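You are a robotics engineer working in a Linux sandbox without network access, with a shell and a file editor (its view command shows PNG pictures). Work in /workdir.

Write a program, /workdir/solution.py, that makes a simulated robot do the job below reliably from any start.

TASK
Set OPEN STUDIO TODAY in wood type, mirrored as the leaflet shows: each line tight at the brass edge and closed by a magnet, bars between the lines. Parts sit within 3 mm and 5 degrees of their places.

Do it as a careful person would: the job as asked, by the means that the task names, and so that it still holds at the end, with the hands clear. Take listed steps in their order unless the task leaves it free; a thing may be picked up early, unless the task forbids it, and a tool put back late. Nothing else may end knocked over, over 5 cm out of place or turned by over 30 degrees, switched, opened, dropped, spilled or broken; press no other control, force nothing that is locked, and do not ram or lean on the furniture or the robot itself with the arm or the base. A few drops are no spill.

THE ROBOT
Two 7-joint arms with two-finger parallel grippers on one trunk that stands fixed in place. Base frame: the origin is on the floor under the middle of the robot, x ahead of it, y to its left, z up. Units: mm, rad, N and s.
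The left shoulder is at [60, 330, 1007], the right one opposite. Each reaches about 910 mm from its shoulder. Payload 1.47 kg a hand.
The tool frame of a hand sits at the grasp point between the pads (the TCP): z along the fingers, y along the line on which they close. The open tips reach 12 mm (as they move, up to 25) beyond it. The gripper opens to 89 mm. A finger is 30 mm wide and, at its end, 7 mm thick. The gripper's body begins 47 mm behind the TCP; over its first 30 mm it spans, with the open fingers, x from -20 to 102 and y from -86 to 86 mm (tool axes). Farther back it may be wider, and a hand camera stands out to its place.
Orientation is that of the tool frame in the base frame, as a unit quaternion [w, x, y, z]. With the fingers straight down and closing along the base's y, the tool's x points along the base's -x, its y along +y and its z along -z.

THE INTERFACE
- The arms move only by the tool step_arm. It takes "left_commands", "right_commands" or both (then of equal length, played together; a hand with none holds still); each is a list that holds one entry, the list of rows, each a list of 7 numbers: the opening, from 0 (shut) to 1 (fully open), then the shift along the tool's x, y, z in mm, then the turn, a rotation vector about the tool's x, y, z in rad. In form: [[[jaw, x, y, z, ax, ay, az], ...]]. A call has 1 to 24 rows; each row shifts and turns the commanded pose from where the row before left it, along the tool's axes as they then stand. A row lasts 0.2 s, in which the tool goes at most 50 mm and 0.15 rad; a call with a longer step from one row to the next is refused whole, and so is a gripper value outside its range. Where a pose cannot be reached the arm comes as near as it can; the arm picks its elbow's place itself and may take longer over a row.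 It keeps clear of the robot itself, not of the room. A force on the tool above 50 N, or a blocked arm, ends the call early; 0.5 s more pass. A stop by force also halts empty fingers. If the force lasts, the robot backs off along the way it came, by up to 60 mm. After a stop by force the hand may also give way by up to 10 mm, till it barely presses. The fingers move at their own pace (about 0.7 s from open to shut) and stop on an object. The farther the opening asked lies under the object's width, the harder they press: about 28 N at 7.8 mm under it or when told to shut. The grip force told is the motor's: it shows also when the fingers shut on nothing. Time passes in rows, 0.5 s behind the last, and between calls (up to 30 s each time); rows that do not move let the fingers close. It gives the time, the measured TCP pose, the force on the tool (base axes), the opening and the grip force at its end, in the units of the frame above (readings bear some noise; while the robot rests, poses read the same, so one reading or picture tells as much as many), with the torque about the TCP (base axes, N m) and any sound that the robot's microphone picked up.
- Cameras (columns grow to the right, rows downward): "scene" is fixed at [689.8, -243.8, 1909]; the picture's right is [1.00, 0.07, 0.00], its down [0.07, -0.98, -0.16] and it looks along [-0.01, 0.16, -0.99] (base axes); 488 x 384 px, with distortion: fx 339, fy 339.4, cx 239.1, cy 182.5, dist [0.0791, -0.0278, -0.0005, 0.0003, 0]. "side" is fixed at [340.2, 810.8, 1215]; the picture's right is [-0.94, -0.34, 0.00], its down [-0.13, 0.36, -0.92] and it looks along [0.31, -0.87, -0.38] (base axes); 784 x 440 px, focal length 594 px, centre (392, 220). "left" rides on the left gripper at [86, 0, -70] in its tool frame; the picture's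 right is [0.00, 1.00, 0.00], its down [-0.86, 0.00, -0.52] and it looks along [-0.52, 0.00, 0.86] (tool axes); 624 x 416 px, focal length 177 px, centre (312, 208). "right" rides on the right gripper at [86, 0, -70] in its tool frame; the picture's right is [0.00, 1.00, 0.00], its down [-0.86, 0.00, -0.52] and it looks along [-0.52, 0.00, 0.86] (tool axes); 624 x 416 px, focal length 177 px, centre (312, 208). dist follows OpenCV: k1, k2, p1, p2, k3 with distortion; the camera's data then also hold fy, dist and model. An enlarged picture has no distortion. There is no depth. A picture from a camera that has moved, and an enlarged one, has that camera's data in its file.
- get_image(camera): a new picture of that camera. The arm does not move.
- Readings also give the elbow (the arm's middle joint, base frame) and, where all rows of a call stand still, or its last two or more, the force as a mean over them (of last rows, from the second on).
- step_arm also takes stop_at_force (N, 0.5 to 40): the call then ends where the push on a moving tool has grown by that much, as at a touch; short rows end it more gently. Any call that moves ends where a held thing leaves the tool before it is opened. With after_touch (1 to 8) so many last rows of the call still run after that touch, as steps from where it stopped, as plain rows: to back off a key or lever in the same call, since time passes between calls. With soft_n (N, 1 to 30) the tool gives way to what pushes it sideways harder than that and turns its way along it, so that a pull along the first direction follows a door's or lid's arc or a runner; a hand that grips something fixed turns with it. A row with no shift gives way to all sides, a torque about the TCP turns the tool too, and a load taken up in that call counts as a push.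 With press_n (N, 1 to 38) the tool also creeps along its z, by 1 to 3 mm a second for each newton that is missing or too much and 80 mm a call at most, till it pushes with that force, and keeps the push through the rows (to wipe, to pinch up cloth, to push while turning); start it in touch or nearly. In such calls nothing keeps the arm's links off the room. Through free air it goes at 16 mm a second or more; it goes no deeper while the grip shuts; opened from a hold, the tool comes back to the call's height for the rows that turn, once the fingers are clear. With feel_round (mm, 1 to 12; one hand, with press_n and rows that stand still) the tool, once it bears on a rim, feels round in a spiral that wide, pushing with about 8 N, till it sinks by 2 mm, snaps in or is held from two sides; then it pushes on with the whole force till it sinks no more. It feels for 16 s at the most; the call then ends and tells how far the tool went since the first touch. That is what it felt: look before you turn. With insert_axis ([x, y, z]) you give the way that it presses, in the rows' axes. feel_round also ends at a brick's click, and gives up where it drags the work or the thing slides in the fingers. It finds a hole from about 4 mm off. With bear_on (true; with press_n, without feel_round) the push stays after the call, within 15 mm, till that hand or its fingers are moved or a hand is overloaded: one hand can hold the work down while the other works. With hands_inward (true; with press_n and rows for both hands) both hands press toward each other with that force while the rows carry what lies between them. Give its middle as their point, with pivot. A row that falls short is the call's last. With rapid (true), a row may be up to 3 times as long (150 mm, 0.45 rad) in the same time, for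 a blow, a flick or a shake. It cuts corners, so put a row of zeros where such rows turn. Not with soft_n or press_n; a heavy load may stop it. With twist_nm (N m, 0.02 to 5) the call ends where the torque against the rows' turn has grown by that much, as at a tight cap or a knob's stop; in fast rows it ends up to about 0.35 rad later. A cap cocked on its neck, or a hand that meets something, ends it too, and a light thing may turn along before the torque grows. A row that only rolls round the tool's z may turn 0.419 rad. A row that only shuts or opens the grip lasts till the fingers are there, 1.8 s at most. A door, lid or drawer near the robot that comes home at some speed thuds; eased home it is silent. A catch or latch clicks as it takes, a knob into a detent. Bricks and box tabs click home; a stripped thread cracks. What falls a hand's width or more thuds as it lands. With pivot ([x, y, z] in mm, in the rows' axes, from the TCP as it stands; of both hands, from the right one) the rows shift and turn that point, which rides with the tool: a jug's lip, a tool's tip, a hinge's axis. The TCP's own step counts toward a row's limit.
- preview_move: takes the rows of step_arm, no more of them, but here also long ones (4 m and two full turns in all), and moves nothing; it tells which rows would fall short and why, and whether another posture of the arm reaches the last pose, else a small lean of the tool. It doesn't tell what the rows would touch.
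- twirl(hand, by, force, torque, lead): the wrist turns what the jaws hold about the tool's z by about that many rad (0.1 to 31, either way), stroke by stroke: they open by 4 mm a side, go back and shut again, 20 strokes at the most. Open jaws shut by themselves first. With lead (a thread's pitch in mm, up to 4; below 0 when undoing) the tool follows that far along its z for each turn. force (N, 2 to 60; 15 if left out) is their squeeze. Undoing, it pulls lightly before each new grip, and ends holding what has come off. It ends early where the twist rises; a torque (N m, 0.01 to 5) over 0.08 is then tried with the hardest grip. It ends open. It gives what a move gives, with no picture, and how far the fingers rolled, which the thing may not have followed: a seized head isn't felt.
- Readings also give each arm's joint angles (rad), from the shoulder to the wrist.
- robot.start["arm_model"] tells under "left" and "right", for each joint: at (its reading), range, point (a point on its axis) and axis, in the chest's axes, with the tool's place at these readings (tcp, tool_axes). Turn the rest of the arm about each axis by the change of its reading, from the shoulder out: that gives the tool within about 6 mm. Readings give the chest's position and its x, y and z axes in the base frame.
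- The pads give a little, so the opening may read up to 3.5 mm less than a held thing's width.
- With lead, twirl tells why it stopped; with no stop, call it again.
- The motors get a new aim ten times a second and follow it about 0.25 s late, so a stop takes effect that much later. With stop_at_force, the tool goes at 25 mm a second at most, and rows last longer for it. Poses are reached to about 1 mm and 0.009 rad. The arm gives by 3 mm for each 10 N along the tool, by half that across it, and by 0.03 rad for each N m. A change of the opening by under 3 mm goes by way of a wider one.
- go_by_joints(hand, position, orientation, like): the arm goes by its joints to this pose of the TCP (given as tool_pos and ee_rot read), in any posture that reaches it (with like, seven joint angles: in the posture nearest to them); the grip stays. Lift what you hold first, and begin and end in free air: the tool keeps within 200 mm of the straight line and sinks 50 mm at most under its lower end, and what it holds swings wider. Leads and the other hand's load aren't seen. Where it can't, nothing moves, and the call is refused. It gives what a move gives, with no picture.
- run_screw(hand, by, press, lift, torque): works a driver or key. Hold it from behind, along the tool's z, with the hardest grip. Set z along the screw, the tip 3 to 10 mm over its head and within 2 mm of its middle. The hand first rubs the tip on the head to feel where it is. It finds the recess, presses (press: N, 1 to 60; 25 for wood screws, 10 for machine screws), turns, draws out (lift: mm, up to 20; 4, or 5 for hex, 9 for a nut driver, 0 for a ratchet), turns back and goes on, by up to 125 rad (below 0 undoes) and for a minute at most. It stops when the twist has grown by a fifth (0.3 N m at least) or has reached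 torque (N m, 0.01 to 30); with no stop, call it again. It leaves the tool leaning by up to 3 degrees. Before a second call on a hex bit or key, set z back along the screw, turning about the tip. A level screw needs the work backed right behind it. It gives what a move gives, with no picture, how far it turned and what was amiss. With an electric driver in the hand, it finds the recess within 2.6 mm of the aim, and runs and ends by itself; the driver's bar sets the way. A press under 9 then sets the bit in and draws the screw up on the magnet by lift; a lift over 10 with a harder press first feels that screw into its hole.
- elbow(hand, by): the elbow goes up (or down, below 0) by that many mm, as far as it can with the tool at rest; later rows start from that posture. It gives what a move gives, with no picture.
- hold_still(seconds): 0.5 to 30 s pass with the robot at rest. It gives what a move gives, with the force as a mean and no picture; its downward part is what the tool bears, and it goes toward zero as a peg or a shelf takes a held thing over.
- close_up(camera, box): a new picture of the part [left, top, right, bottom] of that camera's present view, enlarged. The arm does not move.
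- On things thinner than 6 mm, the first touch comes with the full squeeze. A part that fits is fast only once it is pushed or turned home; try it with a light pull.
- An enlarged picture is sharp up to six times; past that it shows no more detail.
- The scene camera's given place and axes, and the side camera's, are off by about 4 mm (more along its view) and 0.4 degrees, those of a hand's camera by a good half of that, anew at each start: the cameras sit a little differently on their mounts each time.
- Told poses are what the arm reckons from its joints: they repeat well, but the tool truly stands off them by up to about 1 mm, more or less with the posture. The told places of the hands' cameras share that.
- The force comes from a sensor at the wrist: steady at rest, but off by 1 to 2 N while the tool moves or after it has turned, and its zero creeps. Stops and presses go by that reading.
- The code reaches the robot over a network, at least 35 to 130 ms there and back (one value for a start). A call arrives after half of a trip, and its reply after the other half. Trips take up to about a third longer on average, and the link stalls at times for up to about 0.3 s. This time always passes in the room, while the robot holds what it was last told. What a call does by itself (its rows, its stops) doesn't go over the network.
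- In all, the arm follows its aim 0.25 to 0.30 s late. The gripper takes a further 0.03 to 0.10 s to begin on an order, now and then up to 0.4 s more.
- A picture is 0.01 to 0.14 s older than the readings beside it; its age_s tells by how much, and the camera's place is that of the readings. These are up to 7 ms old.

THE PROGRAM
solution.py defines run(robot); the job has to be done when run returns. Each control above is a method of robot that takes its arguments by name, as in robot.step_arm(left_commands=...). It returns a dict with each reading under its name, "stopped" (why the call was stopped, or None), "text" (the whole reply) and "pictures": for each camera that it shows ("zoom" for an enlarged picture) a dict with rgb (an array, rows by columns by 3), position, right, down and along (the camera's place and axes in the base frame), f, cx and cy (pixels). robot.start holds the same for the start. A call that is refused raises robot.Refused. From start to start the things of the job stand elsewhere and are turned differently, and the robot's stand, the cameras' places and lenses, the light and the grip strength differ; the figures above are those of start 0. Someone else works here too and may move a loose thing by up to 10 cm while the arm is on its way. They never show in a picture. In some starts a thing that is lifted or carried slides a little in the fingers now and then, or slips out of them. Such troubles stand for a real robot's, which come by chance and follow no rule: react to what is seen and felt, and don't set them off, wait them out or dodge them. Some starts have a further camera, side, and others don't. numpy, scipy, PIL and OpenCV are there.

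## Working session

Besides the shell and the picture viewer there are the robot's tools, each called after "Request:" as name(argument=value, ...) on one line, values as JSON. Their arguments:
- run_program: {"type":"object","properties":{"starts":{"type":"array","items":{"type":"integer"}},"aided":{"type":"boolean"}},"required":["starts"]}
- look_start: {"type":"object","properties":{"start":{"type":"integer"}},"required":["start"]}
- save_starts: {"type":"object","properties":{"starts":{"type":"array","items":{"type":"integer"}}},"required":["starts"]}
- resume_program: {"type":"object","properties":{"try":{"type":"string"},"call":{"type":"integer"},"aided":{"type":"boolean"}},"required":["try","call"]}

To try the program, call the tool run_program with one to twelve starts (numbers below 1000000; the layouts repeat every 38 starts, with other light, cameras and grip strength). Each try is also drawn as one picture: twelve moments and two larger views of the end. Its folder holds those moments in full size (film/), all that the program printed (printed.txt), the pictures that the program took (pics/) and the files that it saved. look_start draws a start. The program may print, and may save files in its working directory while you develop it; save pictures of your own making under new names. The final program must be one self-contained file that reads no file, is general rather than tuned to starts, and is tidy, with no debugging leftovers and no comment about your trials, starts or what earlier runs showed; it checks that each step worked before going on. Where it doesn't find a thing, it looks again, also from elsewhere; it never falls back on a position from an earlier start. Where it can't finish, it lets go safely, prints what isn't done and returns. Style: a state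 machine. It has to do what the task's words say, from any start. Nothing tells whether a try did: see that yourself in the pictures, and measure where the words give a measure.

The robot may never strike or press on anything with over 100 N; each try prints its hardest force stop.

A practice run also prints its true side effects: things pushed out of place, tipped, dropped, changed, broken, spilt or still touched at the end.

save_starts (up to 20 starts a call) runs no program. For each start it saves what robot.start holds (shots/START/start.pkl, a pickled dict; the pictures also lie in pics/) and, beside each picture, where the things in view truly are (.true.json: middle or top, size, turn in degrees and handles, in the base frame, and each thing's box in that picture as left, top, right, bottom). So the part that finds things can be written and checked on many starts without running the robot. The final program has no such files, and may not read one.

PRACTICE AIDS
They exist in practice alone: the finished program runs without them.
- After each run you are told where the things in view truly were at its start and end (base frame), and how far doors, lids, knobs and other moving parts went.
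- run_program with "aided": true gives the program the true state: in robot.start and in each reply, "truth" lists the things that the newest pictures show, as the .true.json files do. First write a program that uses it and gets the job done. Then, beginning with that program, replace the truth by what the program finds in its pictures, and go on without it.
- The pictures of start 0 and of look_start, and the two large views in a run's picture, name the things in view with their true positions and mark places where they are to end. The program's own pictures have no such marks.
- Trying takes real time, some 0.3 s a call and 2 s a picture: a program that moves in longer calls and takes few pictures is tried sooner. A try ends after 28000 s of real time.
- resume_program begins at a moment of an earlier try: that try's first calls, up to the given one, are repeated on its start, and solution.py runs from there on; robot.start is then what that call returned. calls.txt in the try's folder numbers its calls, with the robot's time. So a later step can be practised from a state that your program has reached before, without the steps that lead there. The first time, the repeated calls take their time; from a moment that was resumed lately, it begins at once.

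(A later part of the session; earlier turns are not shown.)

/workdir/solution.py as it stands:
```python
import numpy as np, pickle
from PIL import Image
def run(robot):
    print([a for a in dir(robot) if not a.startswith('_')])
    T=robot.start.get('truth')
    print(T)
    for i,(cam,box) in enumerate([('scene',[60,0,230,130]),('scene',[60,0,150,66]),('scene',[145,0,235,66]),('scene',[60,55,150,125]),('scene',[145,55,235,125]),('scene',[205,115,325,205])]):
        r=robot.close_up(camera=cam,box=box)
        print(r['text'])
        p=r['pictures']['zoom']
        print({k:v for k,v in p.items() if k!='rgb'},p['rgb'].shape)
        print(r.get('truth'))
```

Request:
run_program(starts=[2], aided=true)

```text
start 2: the program ran to its end; ended at 0 s after 6 calls; force stops 0; side effects: none; picture: runs/004_start2/film.png
truly, at the start (base frame, mm): spacing bar middle [627.0, -202.0, 764.0], turned 0.0 degrees; spacing bar middle [627.0, 92.0, 764.0], turned 0.0 degrees; letter o block middle [627.0, 207.0, 770.0], turned -90.0 degrees; letter p block middle [786.0, -106.0, 762.0], turned 142.0 degrees; letter e block middle [550.0, 197.0, 770.0], turned -179.0 degrees; letter n block middle [783.0, -254.0, 762.0], turned 81.0 degrees; red block magnet middle [699.0, 266.0, 769.0], turned -90.0 degrees; letter s block middle [784.0, -366.0, 762.0], turned 138.0 degrees; letter t block middle [674.0, 387.0, 762.0], turned 48.0 degrees; letter u block middle [617.0, -493.0, 762.0], turned 113.0 degrees; letter d block middle [555.0, 266.0, 770.0], turned -90.0 degrees; letter i block middle [721.0, -443.0, 762.0], turned -74.0 degrees; letter o block middle [576.0, 337.0, 762.0], turned -115.0 degrees; red block magnet middle [713.0, -390.0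, 769.0], turned -137.0 degrees; letter t block middle [615.0, 130.0, 770.0], turned 92.0 degrees; letter o block middle [561.0, -285.0, 770.0], turned 45.0 degrees
truly, at the end (base frame, mm): spacing bar middle [627.0, -202.0, 764.0], turned 0.0 degrees; spacing bar middle [627.0, 92.0, 764.0], turned 0.0 degrees; letter o block middle [627.0, 207.0, 770.0], turned -90.0 degrees; letter p block middle [786.0, -106.0, 762.0], turned 142.0 degrees; letter e block middle [550.0, 197.0, 770.0], turned -179.0 degrees; letter n block middle [783.0, -254.0, 762.0], turned 81.0 degrees; red block magnet middle [699.0, 266.0, 769.0], turned -90.0 degrees; letter s block middle [784.0, -366.0, 762.0], turned 138.0 degrees; letter t block middle [674.0, 387.0, 762.0], turned 48.0 degrees; letter u block middle [617.0, -493.0, 762.0], turned 113.0 degrees; letter d block middle [555.0, 266.0, 770.0], turned -90.0 degrees; letter i block middle [721.0, -443.0, 762.0], turned -74.0 degrees; letter o block middle [576.0, 337.0, 762.0], turned -115.0 degrees; red block magnet middle [713.0, -390.0, 769.0], turned -137.0 degrees; letter t block middle [615.0, 130.0, 770.0], turned 92.0 degrees; letter o block middle [561.0, -285.0, 770.0], turned 45.0 degrees
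rray([ 0.0306, -0.9995,  0.    ]), 'down': array([-0.9659, -0.0296, -0.2571]), 'along': array([ 0.257 ,  0.0079, -0.9664]), 'f': 1728.5, 'cx': 138.8, 'cy': 284.0, 'age_s': 0.093} (385, 488, 3)
[{'name': 'spacing bar', 'centre': [627.0, -202.0, 764.0], 'size': [199.0, 18.0, 12.0], 'yaw': 0.0, 'tilt': 0, 'foot_top_z': [758.0, 770.0]}, {'name': 'spacing bar', 'centre': [627.0, 92.0, 764.0], 'size': [199.0, 18.0, 12.0], 'yaw': 0.0, 'tilt': 0, 'foot_top_z': [758.0, 770.0]}, {'name': 'letter o block', 'centre': [627.0, 207.0, 770.0], 'size': [26.0, 40.0, 23.0], 'yaw': -90.0, 'tilt': 0, 'foot_top_z': [758.0, 781.0]}, {'name': 'letter p block', 'centre': [786.0, -106.0, 762.0], 'size': [23.0, 40.0, 23.0], 'yaw': 142.0, 'tilt': 0, 'foot_top_z': [750.0, 773.0]}, {'name': 'letter e block', 'centre': [550.0, 197.0, 770.0], 'size': [20.0, 40.0, 23.0], 'yaw': -179.0, 'tilt': 0, 'foot_top_z': [758.0, 781.0]}, {'name': 'letter n block', 'centre': [783.0, -254.0, 762.0], 'size': [28.0, 40.0, 23.0], 'yaw': 81.0, 'tilt': 0, 'foot_top_z': [750.0, 773.0]}, {'name': 'red block magnet', 'centre': [699.0, 266.0, 769.0], 'size': [24.0, 36.0, 22.0], 'yaw': -90.0, 'tilt': 0, 'foot_top_z': [758.0, 780.0]}, {'name': 'letter s block', 'centre': [784.0, -366.0, 762.0], 'size': [22.0, 40.0, 23.0], 'yaw': 138.0, 'tilt': 0, 'foot_top_z': [750.0, 773.0]}, {'name': 'letter t block', 'centre': [674.0, 387.0, 762.0], 'size': [21.0, 40.0, 23.0], 'yaw': 48.0, 'tilt': 0, 'foot_top_z': [750.0, 773.0]}, {'name': 'letter u block', 'centre': [617.0, -493.0, 762.0], 'size': [27.0, 40.0, 23.0], 'yaw': 113.0, 'tilt': 0, 'foot_top_z': [750.0, 773.0]}, {'name': 'letter d block', 'centre': [555.0, 266.0, 770.0], 'size': [25.0, 40.0, 23.0], 'yaw': -90.0, 'tilt': 0, 'foot_top_z': [758.0, 781.0]}, {'name': 'letter i block',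 'centre': [721.0, -443.0, 762.0], 'size': [13.0, 40.0, 23.0], 'yaw': -74.0, 'tilt': 0, 'foot_top_z': [750.0, 773.0]}, {'name': 'letter o block', 'centre': [576.0, 337.0, 762.0], 'size': [26.0, 40.0, 23.0], 'yaw': -115.0, 'tilt': 0, 'foot_top_z': [750.0, 773.0]}, {'name': 'red block magnet', 'centre': [713.0, -390.0, 769.0], 'size': [24.0, 36.0, 22.0], 'yaw': -137.0, 'tilt': 0, 'foot_top_z': [758.0, 780.0]}, {'name': 'letter t block', 'centre': [615.0, 130.0, 770.0], 'size': [21.0, 40.0, 23.0], 'yaw': 92.0, 'tilt': 0, 'foot_top_z': [758.0, 781.0]}, {'name': 'letter o block', 'centre': [561.0, -285.0, 770.0], 'size': [26.0, 40.0, 23.0], 'yaw': 45.0, 'tilt': 0, 'foot_top_z': [758.0, 781.0]}]
```

```bash
cd /workdir; ls -R runs/004_start2 | head -50; cut -c1-300 runs/004_start2/printed.txt | head -40; cat runs/004_start2/calls.txt; python3 - <<'E'
from PIL import Image
import glob
fs=sorted(glob.glob('/workdir/runs/004_start2/pics/*zoom*.png'))
print(fs)
W=Image.new('RGB',(488*3,390*2))
for i,f in enumerate(fs): W.paste(Image.open(f),((i%3)*488,(i//3)*390))
W.save('/workdir/pics/a.png')
E
```

```text
runs/004_start2:
calls.txt
film
film.png
pics
printed.txt
solution.py

runs/004_start2/film:
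00_0s.png
01_0s.png
02_0s.png
03_0s.png
04_0s.png
05_0s.png
06_0s.png
07_0s.png
08_0s.png
09_0s.png
10_0s.png
11_0s.png

runs/004_start2/pics:
000_left.json
000_left.png
000_right.json
000_right.png
000_scene.json
000_scene.png
000_side.json
000_side.png
001_zoom.json
001_zoom.png
002_zoom.json
002_zoom.png
003_zoom.json
003_zoom.png
004_zoom.json
004_zoom.png
005_zoom.json
005_zoom.png
006_zoom.json
006_zoom.png
['Refused', 'start']
[{'name': 'spacing bar', 'centre': [627.0, -202.0, 764.0], 'size': [199.0, 18.0, 12.0], 'yaw': 0.0, 'tilt': 0, 'foot_top_z': [758.0, 770.0]}, {'name': 'spacing bar', 'centre': [627.0, 92.0, 764.0], 'size': [199.0, 18.0, 12.0], 'yaw': 0.0, 'tilt': 0, 'foot_top_z': [758.0, 770.0]}, {'name': 'letter o 
2.91 times; it has an f, cx and cy of its own
{'position': array([ 273.1,  -10.1, 1842.2]), 'right': array([ 0.0306, -0.9995,  0.    ]), 'down': array([-0.9659, -0.0296, -0.2571]), 'along': array([ 0.257 ,  0.0079, -0.9664]), 'f': 1233.2, 'cx': 514.1, 'cy': 529.4, 'age_s': 0.033} (385, 488, 3)
[{'name': 'spacing bar', 'centre': [627.0, -202.0, 764.0], 'size': [199.0, 18.0, 12.0], 'yaw': 0.0, 'tilt': 0, 'foot_top_z': [758.0, 770.0]}, {'name': 'spacing bar', 'centre': [627.0, 92.0, 764.0], 'size': [199.0, 18.0, 12.0], 'yaw': 0.0, 'tilt': 0, 'foot_top_z': [758.0, 770.0]}, {'name': 'letter o 
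5.53 times; it has an f, cx and cy of its own
{'position': array([ 273.1,  -10.1, 1842.2]), 'right': array([ 0.0306, -0.9995,  0.    ]), 'down': array([-0.9659, -0.0296, -0.2571]), 'along': array([ 0.257 ,  0.0079, -0.9664]), 'f': 2341.4, 'cx': 972.7, 'cy': 1003.8, 'age_s': 0.083} (385, 488, 3)
[{'name': 'spacing bar', 'centre': [627.0, -202.0, 764.0], 'size': [199.0, 18.0, 12.0], 'yaw': 0.0, 'tilt': 0, 'foot_top_z': [758.0, 770.0]}, {'name': 'spacing bar', 'centre': [627.0, 92.0, 764.0], 'size': [199.0, 18.0, 12.0], 'yaw': 0.0, 'tilt': 0, 'foot_top_z': [758.0, 770.0]}, {'name': 'letter o 
5.47 times; it has an f, cx and cy of its own
{'position': array([ 273.1,  -10.1, 1842.2]), 'right': array([ 0.0306, -0.9995,  0.    ]), 'down': array([-0.9659, -0.0296, -0.2571]), 'along': array([ 0.257 ,  0.0079, -0.9664]), 'f': 2317.4, 'cx': 510.1, 'cy': 999.3, 'age_s': 0.066} (385, 488, 3)
[{'name': 'spacing bar', 'centre': [627.0, -202.0, 764.0], 'size': [199.0, 18.0, 12.0], 'yaw': 0.0, 'tilt': 0, 'foot_top_z': [758.0, 770.0]}, {'name': 'spacing bar', 'centre': [627.0, 92.0, 764.0], 'size': [199.0, 18.0, 12.0], 'yaw': 0.0, 'tilt': 0, 'foot_top_z': [758.0, 770.0]}, {'name': 'letter o 
5.52 times; it has an f, cx and cy of its own
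{'position': array([ 273.1,  -10.1, 1842.2]), 'right': array([ 0.0306, -0.9995,  0.    ]), 'down': array([-0.9659, -0.0296, -0.2571]), 'along': array([ 0.257 ,  0.0079, -0.9664]), 'f': 2336.9, 'cx': 974.5, 'cy': 696.3, 'age_s': 0.05} (385, 488, 3)
[{'name': 'spacing bar', 'centre': [627.0, -202.0, 764.0], 'size': [199.0, 18.0, 12.0], 'yaw': 0.0, 'tilt': 0, 'foot_top_z': [758.0, 770.0]}, {'name': 'spacing bar', 'centre': [627.0, 92.0, 764.0], 'size': [199.0, 18.0, 12.0], 'yaw': 0.0, 'tilt': 0, 'foot_top_z': [758.0, 770.0]}, {'name': 'letter o 
5.45 times; it has an f, cx and cy of its own
{'position': array([ 273.1,  -10.1, 1842.2]), 'right': array([ 0.0306, -0.9995,  0.    ]), 'down': array([-0.9659, -0.0296, -0.2571]), 'along': array([ 0.257 ,  0.0079, -0.9664]), 'f': 2308.8, 'cx': 510.1, 'cy': 692.7, 'age_s': 0.043} (385, 488, 3)
[{'name': 'spacing bar', 'centre': [627.0, -202.0, 764.0], 'size': [199.0, 18.0, 12.0], 'yaw': 0.0, 'tilt': 0, 'foot_top_z': [758.0, 770.0]}, {'name': 'spacing bar', 'centre': [627.0, 92.0, 764.0], 'size': [199.0, 18.0, 12.0], 'yaw': 0.0, 'tilt': 0, 'foot_top_z': [758.0, 770.0]}, {'name': 'letter o 
4.08 times; it has an f, cx and cy of its own
{'position': array([ 273.1,  -10.1, 1842.2]), 'right': array([ 0.0306, -0.9995,  0.    ]), 'down': array([-0.9659, -0.0296, -0.2571]), 'along': array([ 0.257 ,  0.0079, -0.9664]), 'f': 1728.5, 'cx': 138.8, 'cy': 284.0, 'age_s': 0.093} (385, 488, 3)
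[{'name': 'spacing bar', 'centre': [627.0, -202.0, 764.0], 'size': [199.0, 18.0, 12.0], 'yaw': 0.0, 'tilt': 0, 'foot_top_z': [758.0, 770.0]}, {'name': 'spacing bar', 'centre': [627.0, 92.0, 764.0], 'size': [199.0, 18.0, 12.0], 'yaw': 0.0, 'tilt': 0, 'foot_top_z': [758.0, 770.0]}, {'name': 'letter o 
1 0.1 s close_up
2 0.1 s close_up
3 0.2 s close_up
4 0.2 s close_up
5 0.3 s close_up
6 0.3 s close_up
['/workdir/runs/004_start2/pics/001_zoom.png', '/workdir/runs/004_start2/pics/002_zoom.png', '/workdir/runs/004_start2/pics/003_zoom.png', '/workdir/runs/004_start2/pics/004_zoom.png', '/workdir/runs/004_start2/pics/005_zoom.png', '/workdir/runs/004_start2/pics/006_zoom.png']
```

View /workdir/pics/a.png

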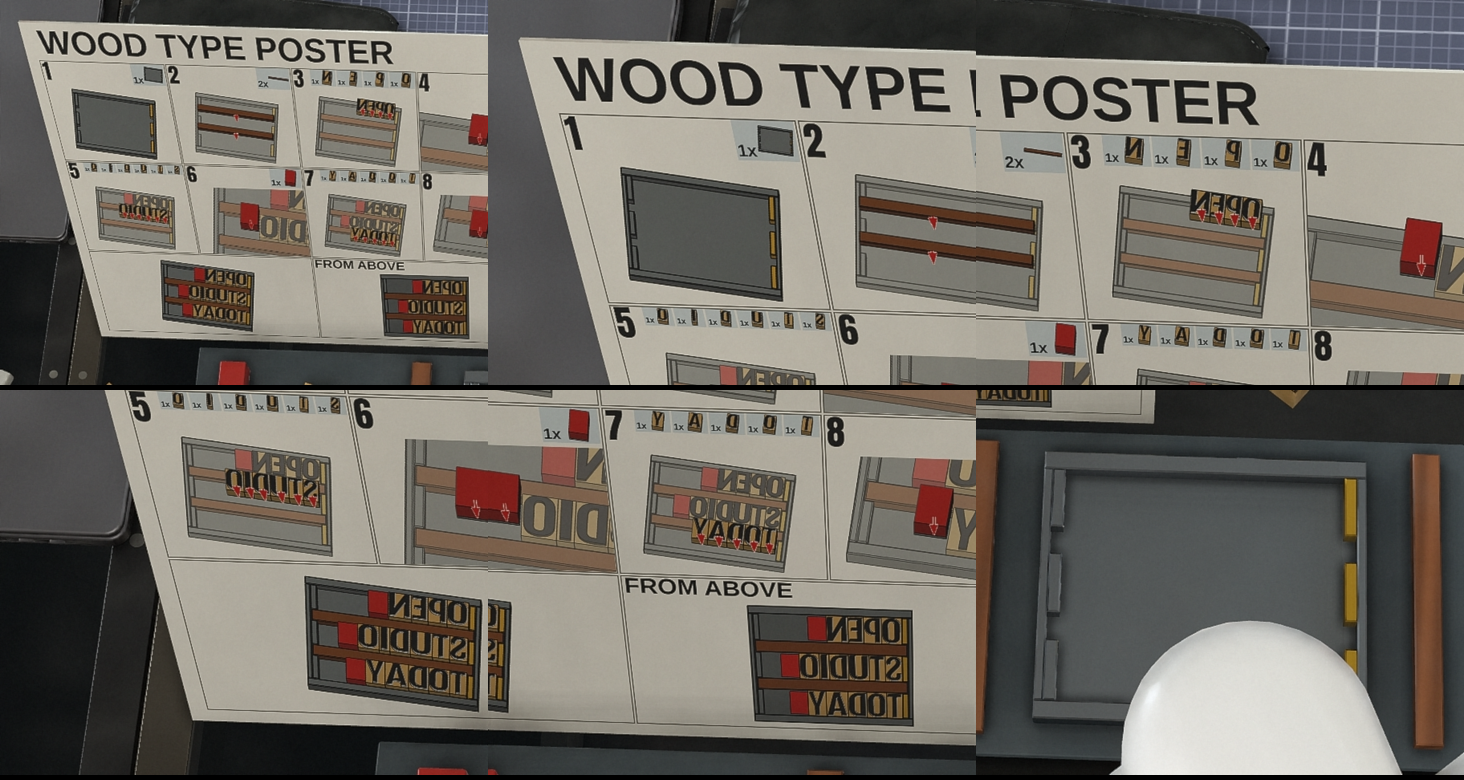

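View /workdir/runs/004_start2/film.png

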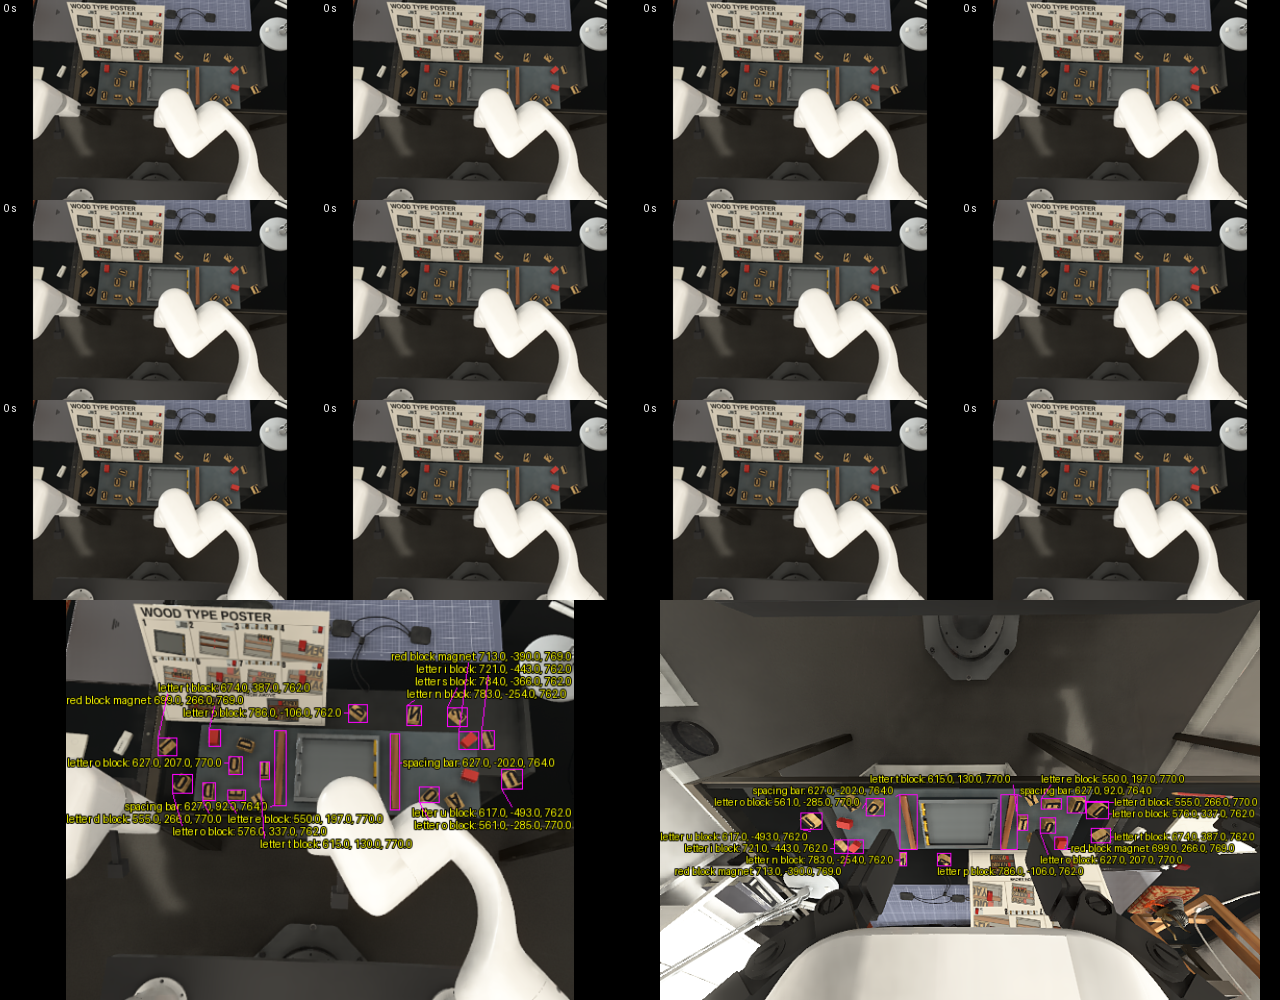

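```bash
mkdir -p /workdir/dev; cd /workdir; cat > dev/base0.py <<'E'
import numpy as np, pickle, time
from scipy.spatial.transform import Rotation as Rot
def quat2R(q): return Rot.from_quat([q[1],q[2],q[3],q[0]]).as_matrix()
R0=np.diag([-1.,1,-1])
def down(yaw): return Rot.from_euler('z',yaw,degrees=True).as_matrix()@R0
class Arm:
    def __init__(s,robot,side):
        s.robot=robot; s.side=side; s.jaw=1.0; s.read(robot.start)
    def read(s,r):
        s.r=r; s.p=np.array(r[s.side+'_tool_pos'],float); s.R=quat2R(r[s.side+'_ee_rot'])
        s.F=np.array(r[s.side+'_ft_force']); s.w=r[s.side+'_grip_width']; s.q=r[s.side+'_joint angles']
    def rows(s,p,R,step=45,turn=0.14,p0=None,Ra=None):
        p0=s.p if p0 is None else p0; Ra=s.R if Ra is None else Ra
        d=np.array(p)-p0; rv=Rot.from_matrix(Ra.T@R).as_rotvec()
        n=max(1,int(np.ceil(max(np.linalg.norm(d)/step,np.linalg.norm(rv)/turn))))
        out=[]
        for i in range(n):
            Ri=Ra@Rot.from_rotvec(rv*i/n).as_matrix()
            out.append([s.jaw,*(Ri.T@d/n),*(rv/n)])
        return [[float(v) for v in r] for r in out]
    def play(s,rows,**k):
        for i in range(0,len(rows),24):
            r=s.robot.step_arm(**{s.side+'_commands':[rows[i:i+24]]},**k); s.read(r)
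            if r['stopped']: print('STOP',r['stopped']); break
        return r
    def go(s,p,R=None,step=45,turn=0.14,**k):
        R=s.R if R is None else R
        r=s.play(s.rows(p,R,step,turn),**k)
        print(s.side,'go',np.round(p,1),'err',np.round(s.p-p,2),np.round(Rot.from_matrix(s.R@R.T).as_rotvec(),4),'F',s.F,'t',r['time'])
        return r
    def grip(s,j,n=1):
        s.jaw=j; return s.play([[j,0,0,0,0,0,0]]*n)
def project(pic,P):
    d=np.atleast_2d(P)-pic['position']; z=d@pic['along']
    return np.c_[pic['cx']+pic['f']*(d@pic['right'])/z, pic['cy']+pic['f']*(d@pic['down'])/z]
E
cat dev/base0.py > solution.py; cat >> solution.py <<'E'
def run(robot):
    T=robot.start['truth']
    bars=[t for t in T if 'bar' in t['name']]
    c=np.mean([b['centre'] for b in bars],0)
    A=Arm(robot,'right'); L=Arm(robot,'left')
    t0=time.time()
    r=A.go([c[0]+20,c[1],900],down(0)); print(r['text'],list(r['pictures']),time.time()-t0)
    out=[]
    def shot(arm,pts,half):
        r=robot.get_image(camera=arm.side); p=r['pictures'][arm.side]; out.append((p,arm.p,arm.R))
        for P in pts:
            u=project(p,P)[0]; h=half
            z=robot.close_up(camera=arm.side,box=[int(u[0]-1.5*h),int(u[1]-h),int(u[0]+1.5*h),int(u[1]+h)])
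            out.append((z['pictures']['zoom'],arm.p,arm.R))
    shot(A,[c],90)
    shot(A,[c+[0,-90,0],c+[0,90,0],c+[-70,-90,0],c+[-70,90,0]],40)
    print(time.time()-t0)
    r=A.go([c[0]+60,c[1]-250,880],down(0))
    shot(A,[t['centre'] for t in T if t['centre'][1]<c[1]-160][:6],35)
    r=A.go([c[0]+60,c[1]-250,1000],down(0))
    r=L.go([c[0]-10,c[1]+280,880],down(0))
    shot(L,[t['centre'] for t in T if t['centre'][1]>c[1]+160][:6],35)
    pickle.dump(out,open('out.pkl','wb'))
E
```

```text
(no output)
```

Request:
run_program(starts=[2], aided=true)

```text
start 2: the program ran to its end; ended at 11 s after 25 calls; force stops 0; side effects: none; picture: runs/005_start2/film.png
truly, at the start (base frame, mm): spacing bar middle [627.0, -202.0, 764.0], turned 0.0 degrees; spacing bar middle [627.0, 92.0, 764.0], turned 0.0 degrees; letter o block middle [627.0, 207.0, 770.0], turned -90.0 degrees; letter p block middle [786.0, -106.0, 762.0], turned 142.0 degrees; letter e block middle [550.0, 197.0, 770.0], turned -179.0 degrees; letter n block middle [783.0, -254.0, 762.0], turned 81.0 degrees; red block magnet middle [699.0, 266.0, 769.0], turned -90.0 degrees; letter s block middle [784.0, -366.0, 762.0], turned 138.0 degrees; letter t block middle [674.0, 387.0, 762.0], turned 48.0 degrees; letter u block middle [617.0, -493.0, 762.0], turned 113.0 degrees; letter d block middle [555.0, 266.0, 770.0], turned -90.0 degrees; letter i block middle [721.0, -443.0, 762.0], turned -74.0 degrees; letter o block middle [576.0, 337.0, 762.0], turned -115.0 degrees; red block magnet middle [713.0, -390.0, 769.0], turned -137.0 degrees; letter t block middle [615.0, 130.0, 770.0], turned 92.0 degrees; letter o block middle [561.0, -285.0, 770.0], turned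 45.0 degrees
truly, at the end (base frame, mm): spacing bar middle [627.0, -202.0, 764.0], turned 0.0 degrees; spacing bar middle [627.0, 92.0, 764.0], turned 0.0 degrees; letter o block middle [627.0, 207.0, 770.0], turned -90.0 degrees; letter p block middle [786.0, -106.0, 762.0], turned 142.0 degrees; letter e block middle [550.0, 197.0, 770.0], turned -179.0 degrees; letter n block middle [783.0, -254.0, 762.0], turned 81.0 degrees; red block magnet middle [699.0, 266.0, 769.0], turned -90.0 degrees; letter s block middle [784.0, -366.0, 762.0], turned 138.0 degrees; letter t block middle [674.0, 387.0, 762.0], turned 48.0 degrees; letter u block middle [617.0, -493.0, 762.0], turned 113.0 degrees; letter d block middle [555.0, 266.0, 770.0], turned -90.0 degrees; letter i block middle [721.0, -443.0, 762.0], turned -74.0 degrees; letter o block middle [576.0, 337.0, 762.0], turned -115.0 degrees; red block magnet middle [713.0, -390.0, 769.0], turned -137.0 degrees; letter t block middle [615.0, 130.0, 770.0], turned 92.0 degrees; letter o block middle [561.0, -285.0, 770.0], turned 45.0 degrees
right go [647. -55. 900.] err [-0.6  0.5  1.2] [0. 0. 0.] F [ 0.2 -0.2 -0.2] t 3.0
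time: 3.0
left_tool_pos: [427.3, 319.6, 1004.8]
left_ee_rot: [0.0, 0.0, 1.0, 0.0]
left_ft_force: [-0.5, 0.2, 0.3]
left_ft_torque: [-0.02, -0.08, 0.0]
left_grip_width: 88.8
left_gripper_force: 0.0
left_joint angles: [0.923, -0.527, -0.745, 2.283, -0.363, 1.283, -2.786]
left_elbow: [20.0, 442.0, 1280.0]
right_tool_pos: [646.4, -54.5, 901.2]
right_ee_rot: [0.0, 0.0, 1.0, 0.0]
right_ft_force: [0.2, -0.2, -0.2]
right_ft_torque: [0.04, 0.05, 0.0]
right_grip_width: 88.8
right_gripper_force: 0.0
right_joint angles: [0.447, 0.679, -0.012, 1.271, 0.009, 1.192, -2.707]
right_elbow: [263.0, -233.0, 1202.1]
right joints allow a turn about the tool's z of: [6.109, -0.349]
chest position: [0.1, -0.0, 1007.0]
chest axes: [[1.0, 0.0, 0.0], [0.0, 1.0, 0.0], [0.0, 0.0, 1.0]] [] 2.61309814453125
6.773560047149658
right go [ 687. -305.  880.] err [ 0.   1.4 -2.3] [0. 0. 0.] F [ 0.1 -0.3  0. ] t 5.9
right go [ 687. -305. 1000.] err [ 0.6 -1.7  0.7] [0. 0. 0.] F [ 0.2 -0.1  0.1] t 8.3
left go [617. 225. 880.] err [-0.1 -0.3  0.4] [0.    0.002 0.   ] F [ 0.2 -0.3  1.1] t 10.2
```

```bash
cd /workdir; ls runs/005_start2 runs/005_start2/pics | head -80 | tr '\n' ' '; cat > dev/mont.py <<'E'
import sys
from PIL import Image
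def mont(fs,cols,out,scale=1.0):
    ims=[Image.open(f) if isinstance(f,str) else Image.fromarray(f) for f in fs]
    if scale!=1: ims=[i.resize((int(i.width*scale),int(i.height*scale)),Image.LANCZOS) for i in ims]
    w=max(i.width for i in ims);h=max(i.height for i in ims)
    W=Image.new('RGB',(w*cols,h*((len(ims)+cols-1)//cols)))
    for k,i in enumerate(ims): W.paste(i,((k%cols)*w,(k//cols)*h))
    W.save(out)
if __name__=='__main__':
    mont(sys.argv[4:],int(sys.argv[2]),sys.argv[1],float(sys.argv[3]))
E
python3 dev/mont.py pics/a.png 3 1 $(ls runs/005_start2/pics/*.png | grep -v 000_ | head -6); python3 dev/mont.py pics/b.png 4 0.75 $(ls runs/005_start2/pics/*.png | grep -v 000_ | tail -n +7)
```

```text
runs/005_start2: calls.txt film film.png out.pkl pics printed.txt solution.py  runs/005_start2/pics: 000_left.json 000_left.png 000_right.json 000_right.png 000_scene.json 000_scene.png 000_side.json 000_side.png 002_right.json 002_right.png 003_zoom.json 003_zoom.png 004_right.json 004_right.png 005_zoom.json 005_zoom.png 006_zoom.json 006_zoom.png 007_zoom.json 007_zoom.png 008_zoom.json 008_zoom.png 011_right.json 011_right.png 012_zoom.json 012_zoom.png 013_zoom.json 013_zoom.png 014_zoom.json 014_zoom.png 015_zoom.json 015_zoom.png 016_zoom.json 016_zoom.png 017_zoom.json 017_zoom.png 020_left.json 020_left.png 021_zoom.json 021_zoom.png 022_zoom.json 022_zoom.png 023_zoom.json 023_zoom.png 024_zoom.json 024_zoom.png 025_zoom.json 025_zoom.png 026_zoom.json 026_zoom.png 
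```

View /workdir/pics/a.png

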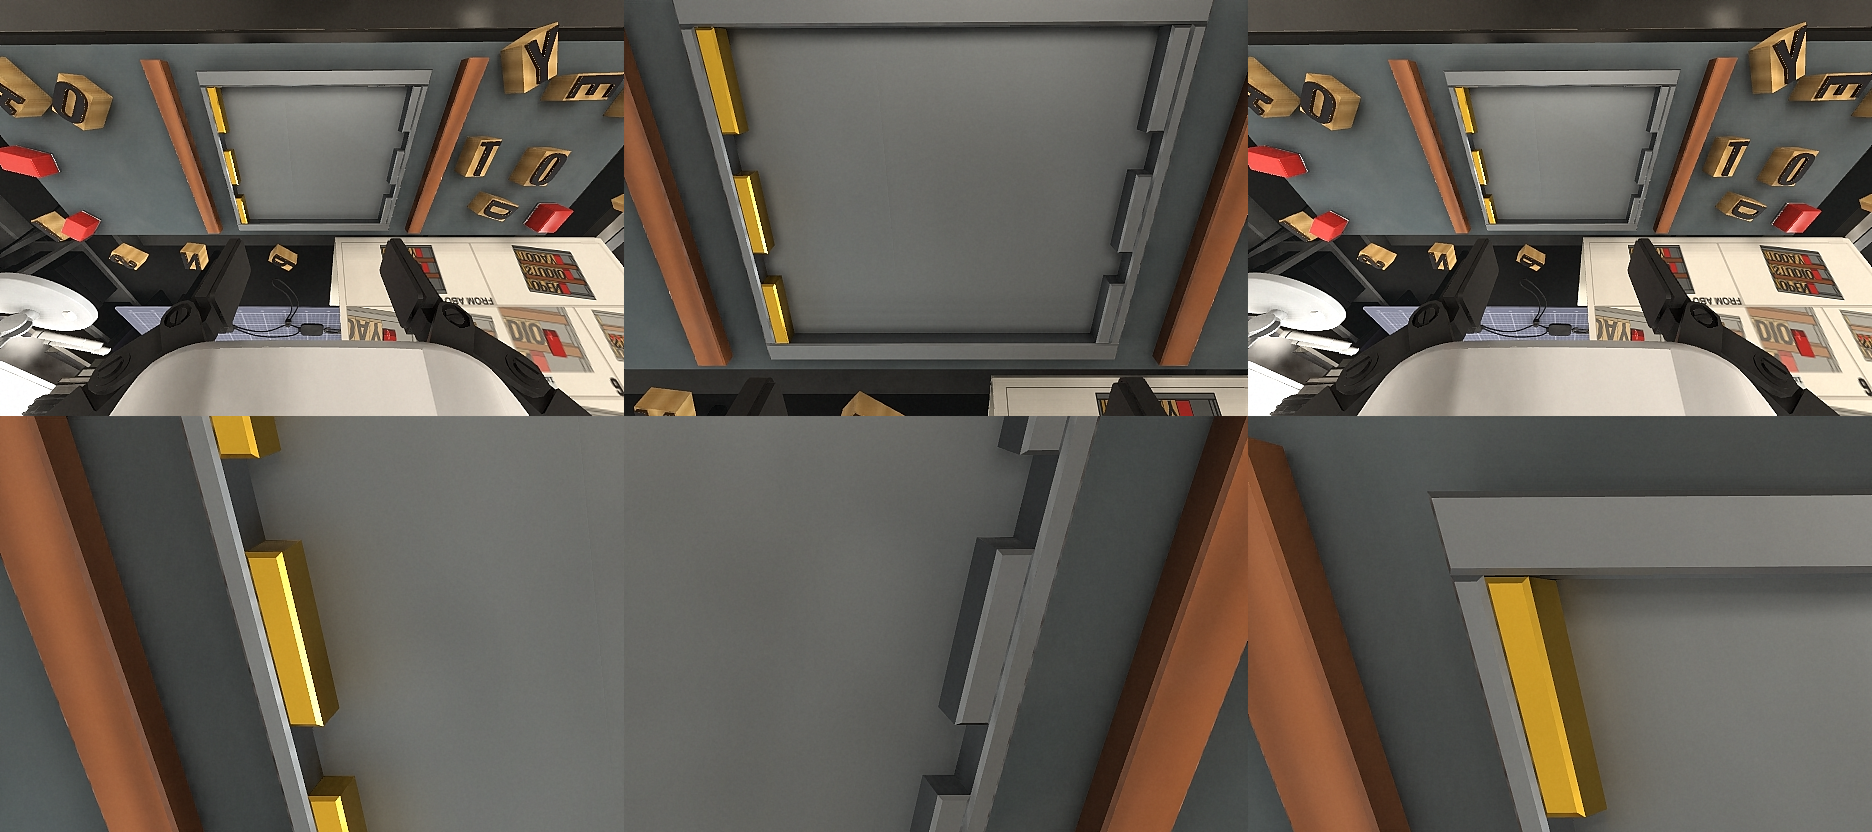

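View /workdir/pics/b.png

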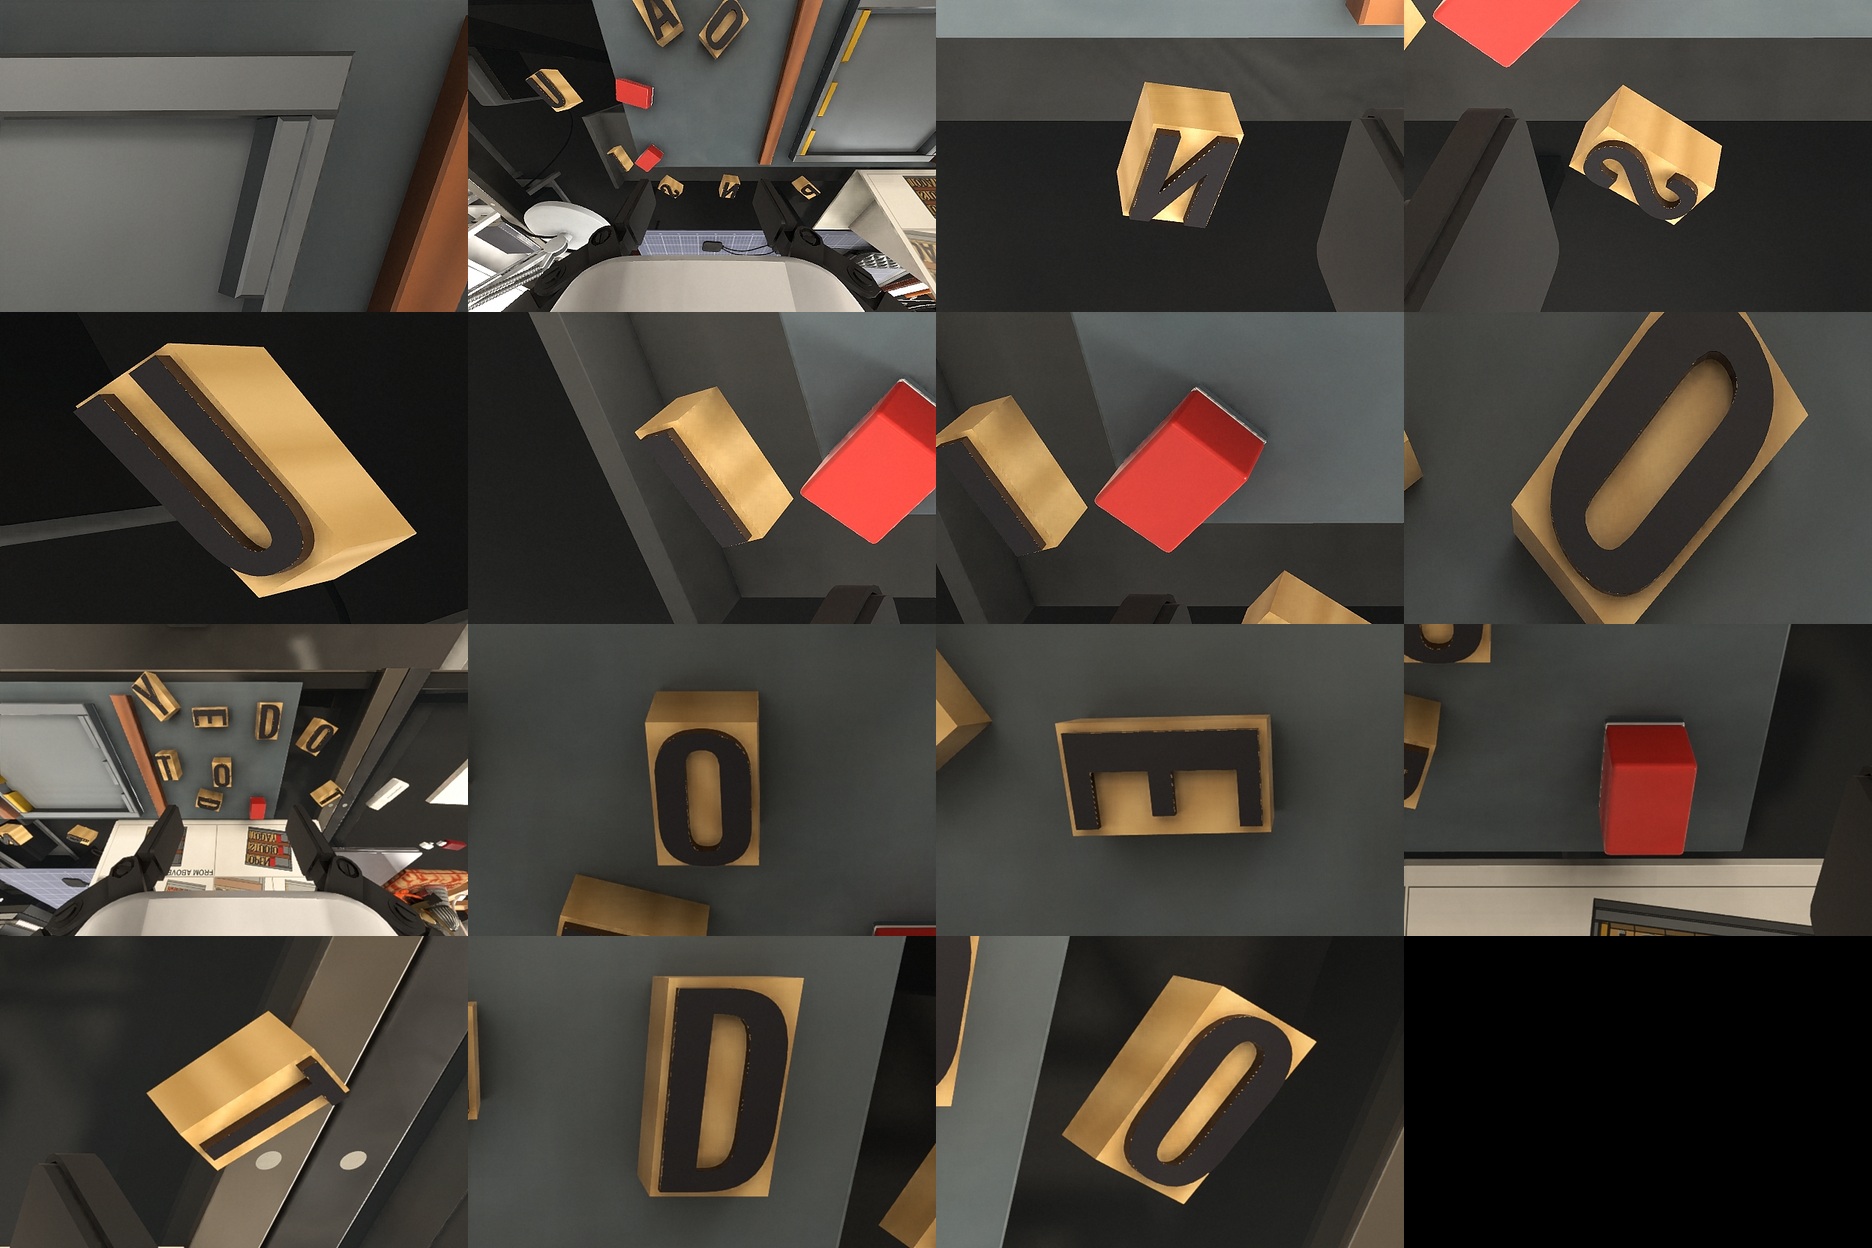

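```bash
cd /workdir; cat dev/base0.py > solution.py; cat >> solution.py <<'E'
def run(robot):
    T=robot.start['truth']
    bars=[t for t in T if 'bar' in t['name']]
    c=np.mean([b['centre'] for b in bars],0)
    A=Arm(robot,'right'); L=Arm(robot,'left')
    out=[]
    def settle(arm,n=2):
        for i in range(n):
            r=robot.hold_still(seconds=0.5); arm.read(r); print('   hold',arm.p,r[arm.side+'_ee_rot'],r['time'])
    def zoom(arm,P,h,cam=None):
        cam=cam or arm.side
        if cam in('left','right'):
            pic=dict(position=arm.p+arm.R@[86,0,-70],right=arm.R@[0,1,0],down=arm.R@[-.856,0,-.5166],along=arm.R@[-.5166,0,.856],f=177.3,cx=312,cy=208)
        else: pic=robot.start['pictures'][cam]
        u=project(pic,P)[0]
        z=robot.close_up(camera=cam,box=[int(u[0]-1.5*h),int(u[1]-h),int(u[0]+1.5*h),int(u[1]+h)])
        out.append((z['pictures']['zoom'],arm.p,arm.R,arm.w))
    A.go([c[0]+40,c[1],900],down(0)); settle(A,4)
    A.go(A.p+[10,0,0]); settle(A)
    A.play([[1,0,0,0,0,0,0]]); print(A.p)
    for yaw in (0,-90,-180,-270):
        R=down(yaw)
        pv=robot.preview_move(right_commands=[A.rows(A.p,R,1000,3)]); print(pv['text'],{k:v for k,v in pv.items() if k!='text'})
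    for yaw in (0,-90,-180):
        R=down(yaw)
        A.go(c+[0,0,150]-R@[60,0,0],R); settle(A)
        zoom(A,c,100)
        for d in ([-50,-90,0],[50,-90,0],[-50,90,0],[50,90,0]): zoom(A,c+d,45)
    A.go(c+[0,0,60],down(-90)); settle(A)
    for j in (1,0.75,0.5,0.25,0.0):
        A.grip(j,5); settle(A,1); print('w',A.w)
        A.go(np.r_[c[:2],790]); 
        r=A.go(np.r_[c[:2],765],step=2,stop_at_force=4); print(j,A.w,A.p,A.F)
        settle(A,1); print(A.F)
        A.go(np.r_[c[:2],800])
    pickle.dump(out,open('out.pkl','wb'))
E
```

```text
(no output)
```

Request:
run_program(starts=[11], aided=true)

```text
start 11: the program crashed; ended at 20 s after 28 calls; force stops 0; side effects: none; picture: runs/006_start11/film.png
truly, at the start (base frame, mm): spacing bar middle [577.0, -252.0, 764.0], turned 0.0 degrees; spacing bar middle [577.0, 42.0, 764.0], turned 0.0 degrees; letter o block middle [636.0, 278.0, 762.0], turned 178.0 degrees; letter p block middle [490.0, -508.0, 762.0], turned -110.0 degrees; letter e block middle [552.0, 293.0, 762.0], turned 114.0 degrees; letter n block middle [570.0, -362.0, 770.0], turned 107.0 degrees; red block magnet middle [649.0, 216.0, 769.0], turned -90.0 degrees; letter s block middle [587.0, -502.0, 762.0], turned 88.0 degrees; letter t block middle [649.0, 98.0, 770.0], turned -90.0 degrees; letter u block middle [497.0, -297.0, 770.0], turned -31.0 degrees; letter d block middle [503.0, 159.0, 770.0], turned -95.0 degrees; letter i block middle [688.0, -493.0, 762.0], turned 120.0 degrees; letter o block middle [492.0, 282.0, 762.0], turned 99.0 degrees; red block magnet middle [667.0, -437.0, 769.0], turned 110.0 degrees; letter t block middle [554.0, 229.0, 770.0], turned -7.0 degrees;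 letter o block middle [640.0, -346.0, 770.0], turned 131.0 degrees
truly, at the end (base frame, mm): spacing bar middle [577.0, -252.0, 764.0], turned 0.0 degrees; spacing bar middle [577.0, 42.0, 764.0], turned 0.0 degrees; letter o block middle [636.0, 278.0, 762.0], turned 178.0 degrees; letter p block middle [490.0, -508.0, 762.0], turned -110.0 degrees; letter e block middle [552.0, 293.0, 762.0], turned 114.0 degrees; letter n block middle [570.0, -362.0, 770.0], turned 107.0 degrees; red block magnet middle [649.0, 216.0, 769.0], turned -90.0 degrees; letter s block middle [587.0, -502.0, 762.0], turned 88.0 degrees; letter t block middle [649.0, 98.0, 770.0], turned -90.0 degrees; letter u block middle [497.0, -297.0, 770.0], turned -31.0 degrees; letter d block middle [503.0, 159.0, 770.0], turned -95.0 degrees; letter i block middle [688.0, -493.0, 762.0], turned 120.0 degrees; letter o block middle [492.0, 282.0, 762.0], turned 99.0 degrees; red block magnet middle [667.0, -437.0, 769.0], turned 110.0 degrees; letter t block middle [554.0, 229.0, 770.0], turned -7.0 degrees; letter o block middle [640.0, -346.0, 770.0], turned 131.0 degrees
, 23.0], 'yaw': 88.0, 'tilt': 0, 'foot_top_z': [750.0, 773.0]}, {'name': 'letter t block', 'centre': [649.0, 98.0, 770.0], 'size': [21.0, 40.0, 23.0], 'yaw': -90.0, 'tilt': 0, 'foot_top_z': [758.0, 781.0]}, {'name': 'letter u block', 'centre': [497.0, -297.0, 770.0], 'size': [27.0, 40.0, 23.0], 'yaw': -31.0, 'tilt': 0, 'foot_top_z': [758.0, 781.0]}, {'name': 'letter d block', 'centre': [503.0, 159.0, 770.0], 'size': [25.0, 40.0, 23.0], 'yaw': -95.0, 'tilt': 0, 'foot_top_z': [758.0, 781.0]}, {'name': 'letter i block', 'centre': [688.0, -493.0, 762.0], 'size': [13.0, 40.0, 23.0], 'yaw': 120.0, 'tilt': 0, 'foot_top_z': [750.0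, 773.0]}, {'name': 'letter o block', 'centre': [492.0, 282.0, 762.0], 'size': [26.0, 40.0, 23.0], 'yaw': 99.0, 'tilt': 0, 'foot_top_z': [750.0, 773.0]}, {'name': 'red block magnet', 'centre': [667.0, -437.0, 769.0], 'size': [24.0, 36.0, 22.0], 'yaw': 110.0, 'tilt': 0, 'foot_top_z': [758.0, 780.0]}, {'name': 'letter t block', 'centre': [554.0, 229.0, 770.0], 'size': [21.0, 40.0, 23.0], 'yaw': -7.0, 'tilt': 0, 'foot_top_z': [758.0, 781.0]}, {'name': 'letter o block', 'centre': [640.0, -346.0, 770.0], 'size': [26.0, 40.0, 23.0], 'yaw': 131.0, 'tilt': 0, 'foot_top_z': [758.0, 781.0]}], 'pictures': {}}
right go [ 637. -105.  914.] err [0.4 0.3 0.1] [-0.002  0.002  0.   ] F [-0.2  0.3 -0.1] t 11.6
   hold [ 637.2 -105.2  914.2] [0.0, 0.001, 1.0, -0.001] 12.6
   hold [ 637.2 -105.2  914.1] [0.0, 0.001, 1.0, -0.001] 13.7
right go [ 577. -165.  914.] err [-0.1  0.4  0.7] [ 0.0071 -0.0042  0.0028] F [-0.3  0.  -0.2] t 17.4
   hold [ 577.  -164.7  914.6] [-0.001, 0.706, 0.708, 0.003] 18.4
   hold [ 577.  -164.8  914.6] [-0.001, 0.706, 0.708, 0.003] 19.5
Traceback (most recent call last):
  File "solution.py", line 63, in run
    for d in ([-50,-90,0],[50,-90,0],[-50,90,0],[50,90,0]): zoom(A,c+d,45)
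                                                            ~~~~^^^^^^^^^^
  File "solution.py", line 51, in zoom
    z=robot.close_up(camera=cam,box=[int(u[0]-1.5*h),int(u[1]-h),int(u[0]+1.5*h),int(u[1]+h)])
Refused: -27 is not a number from 0 to 416
```

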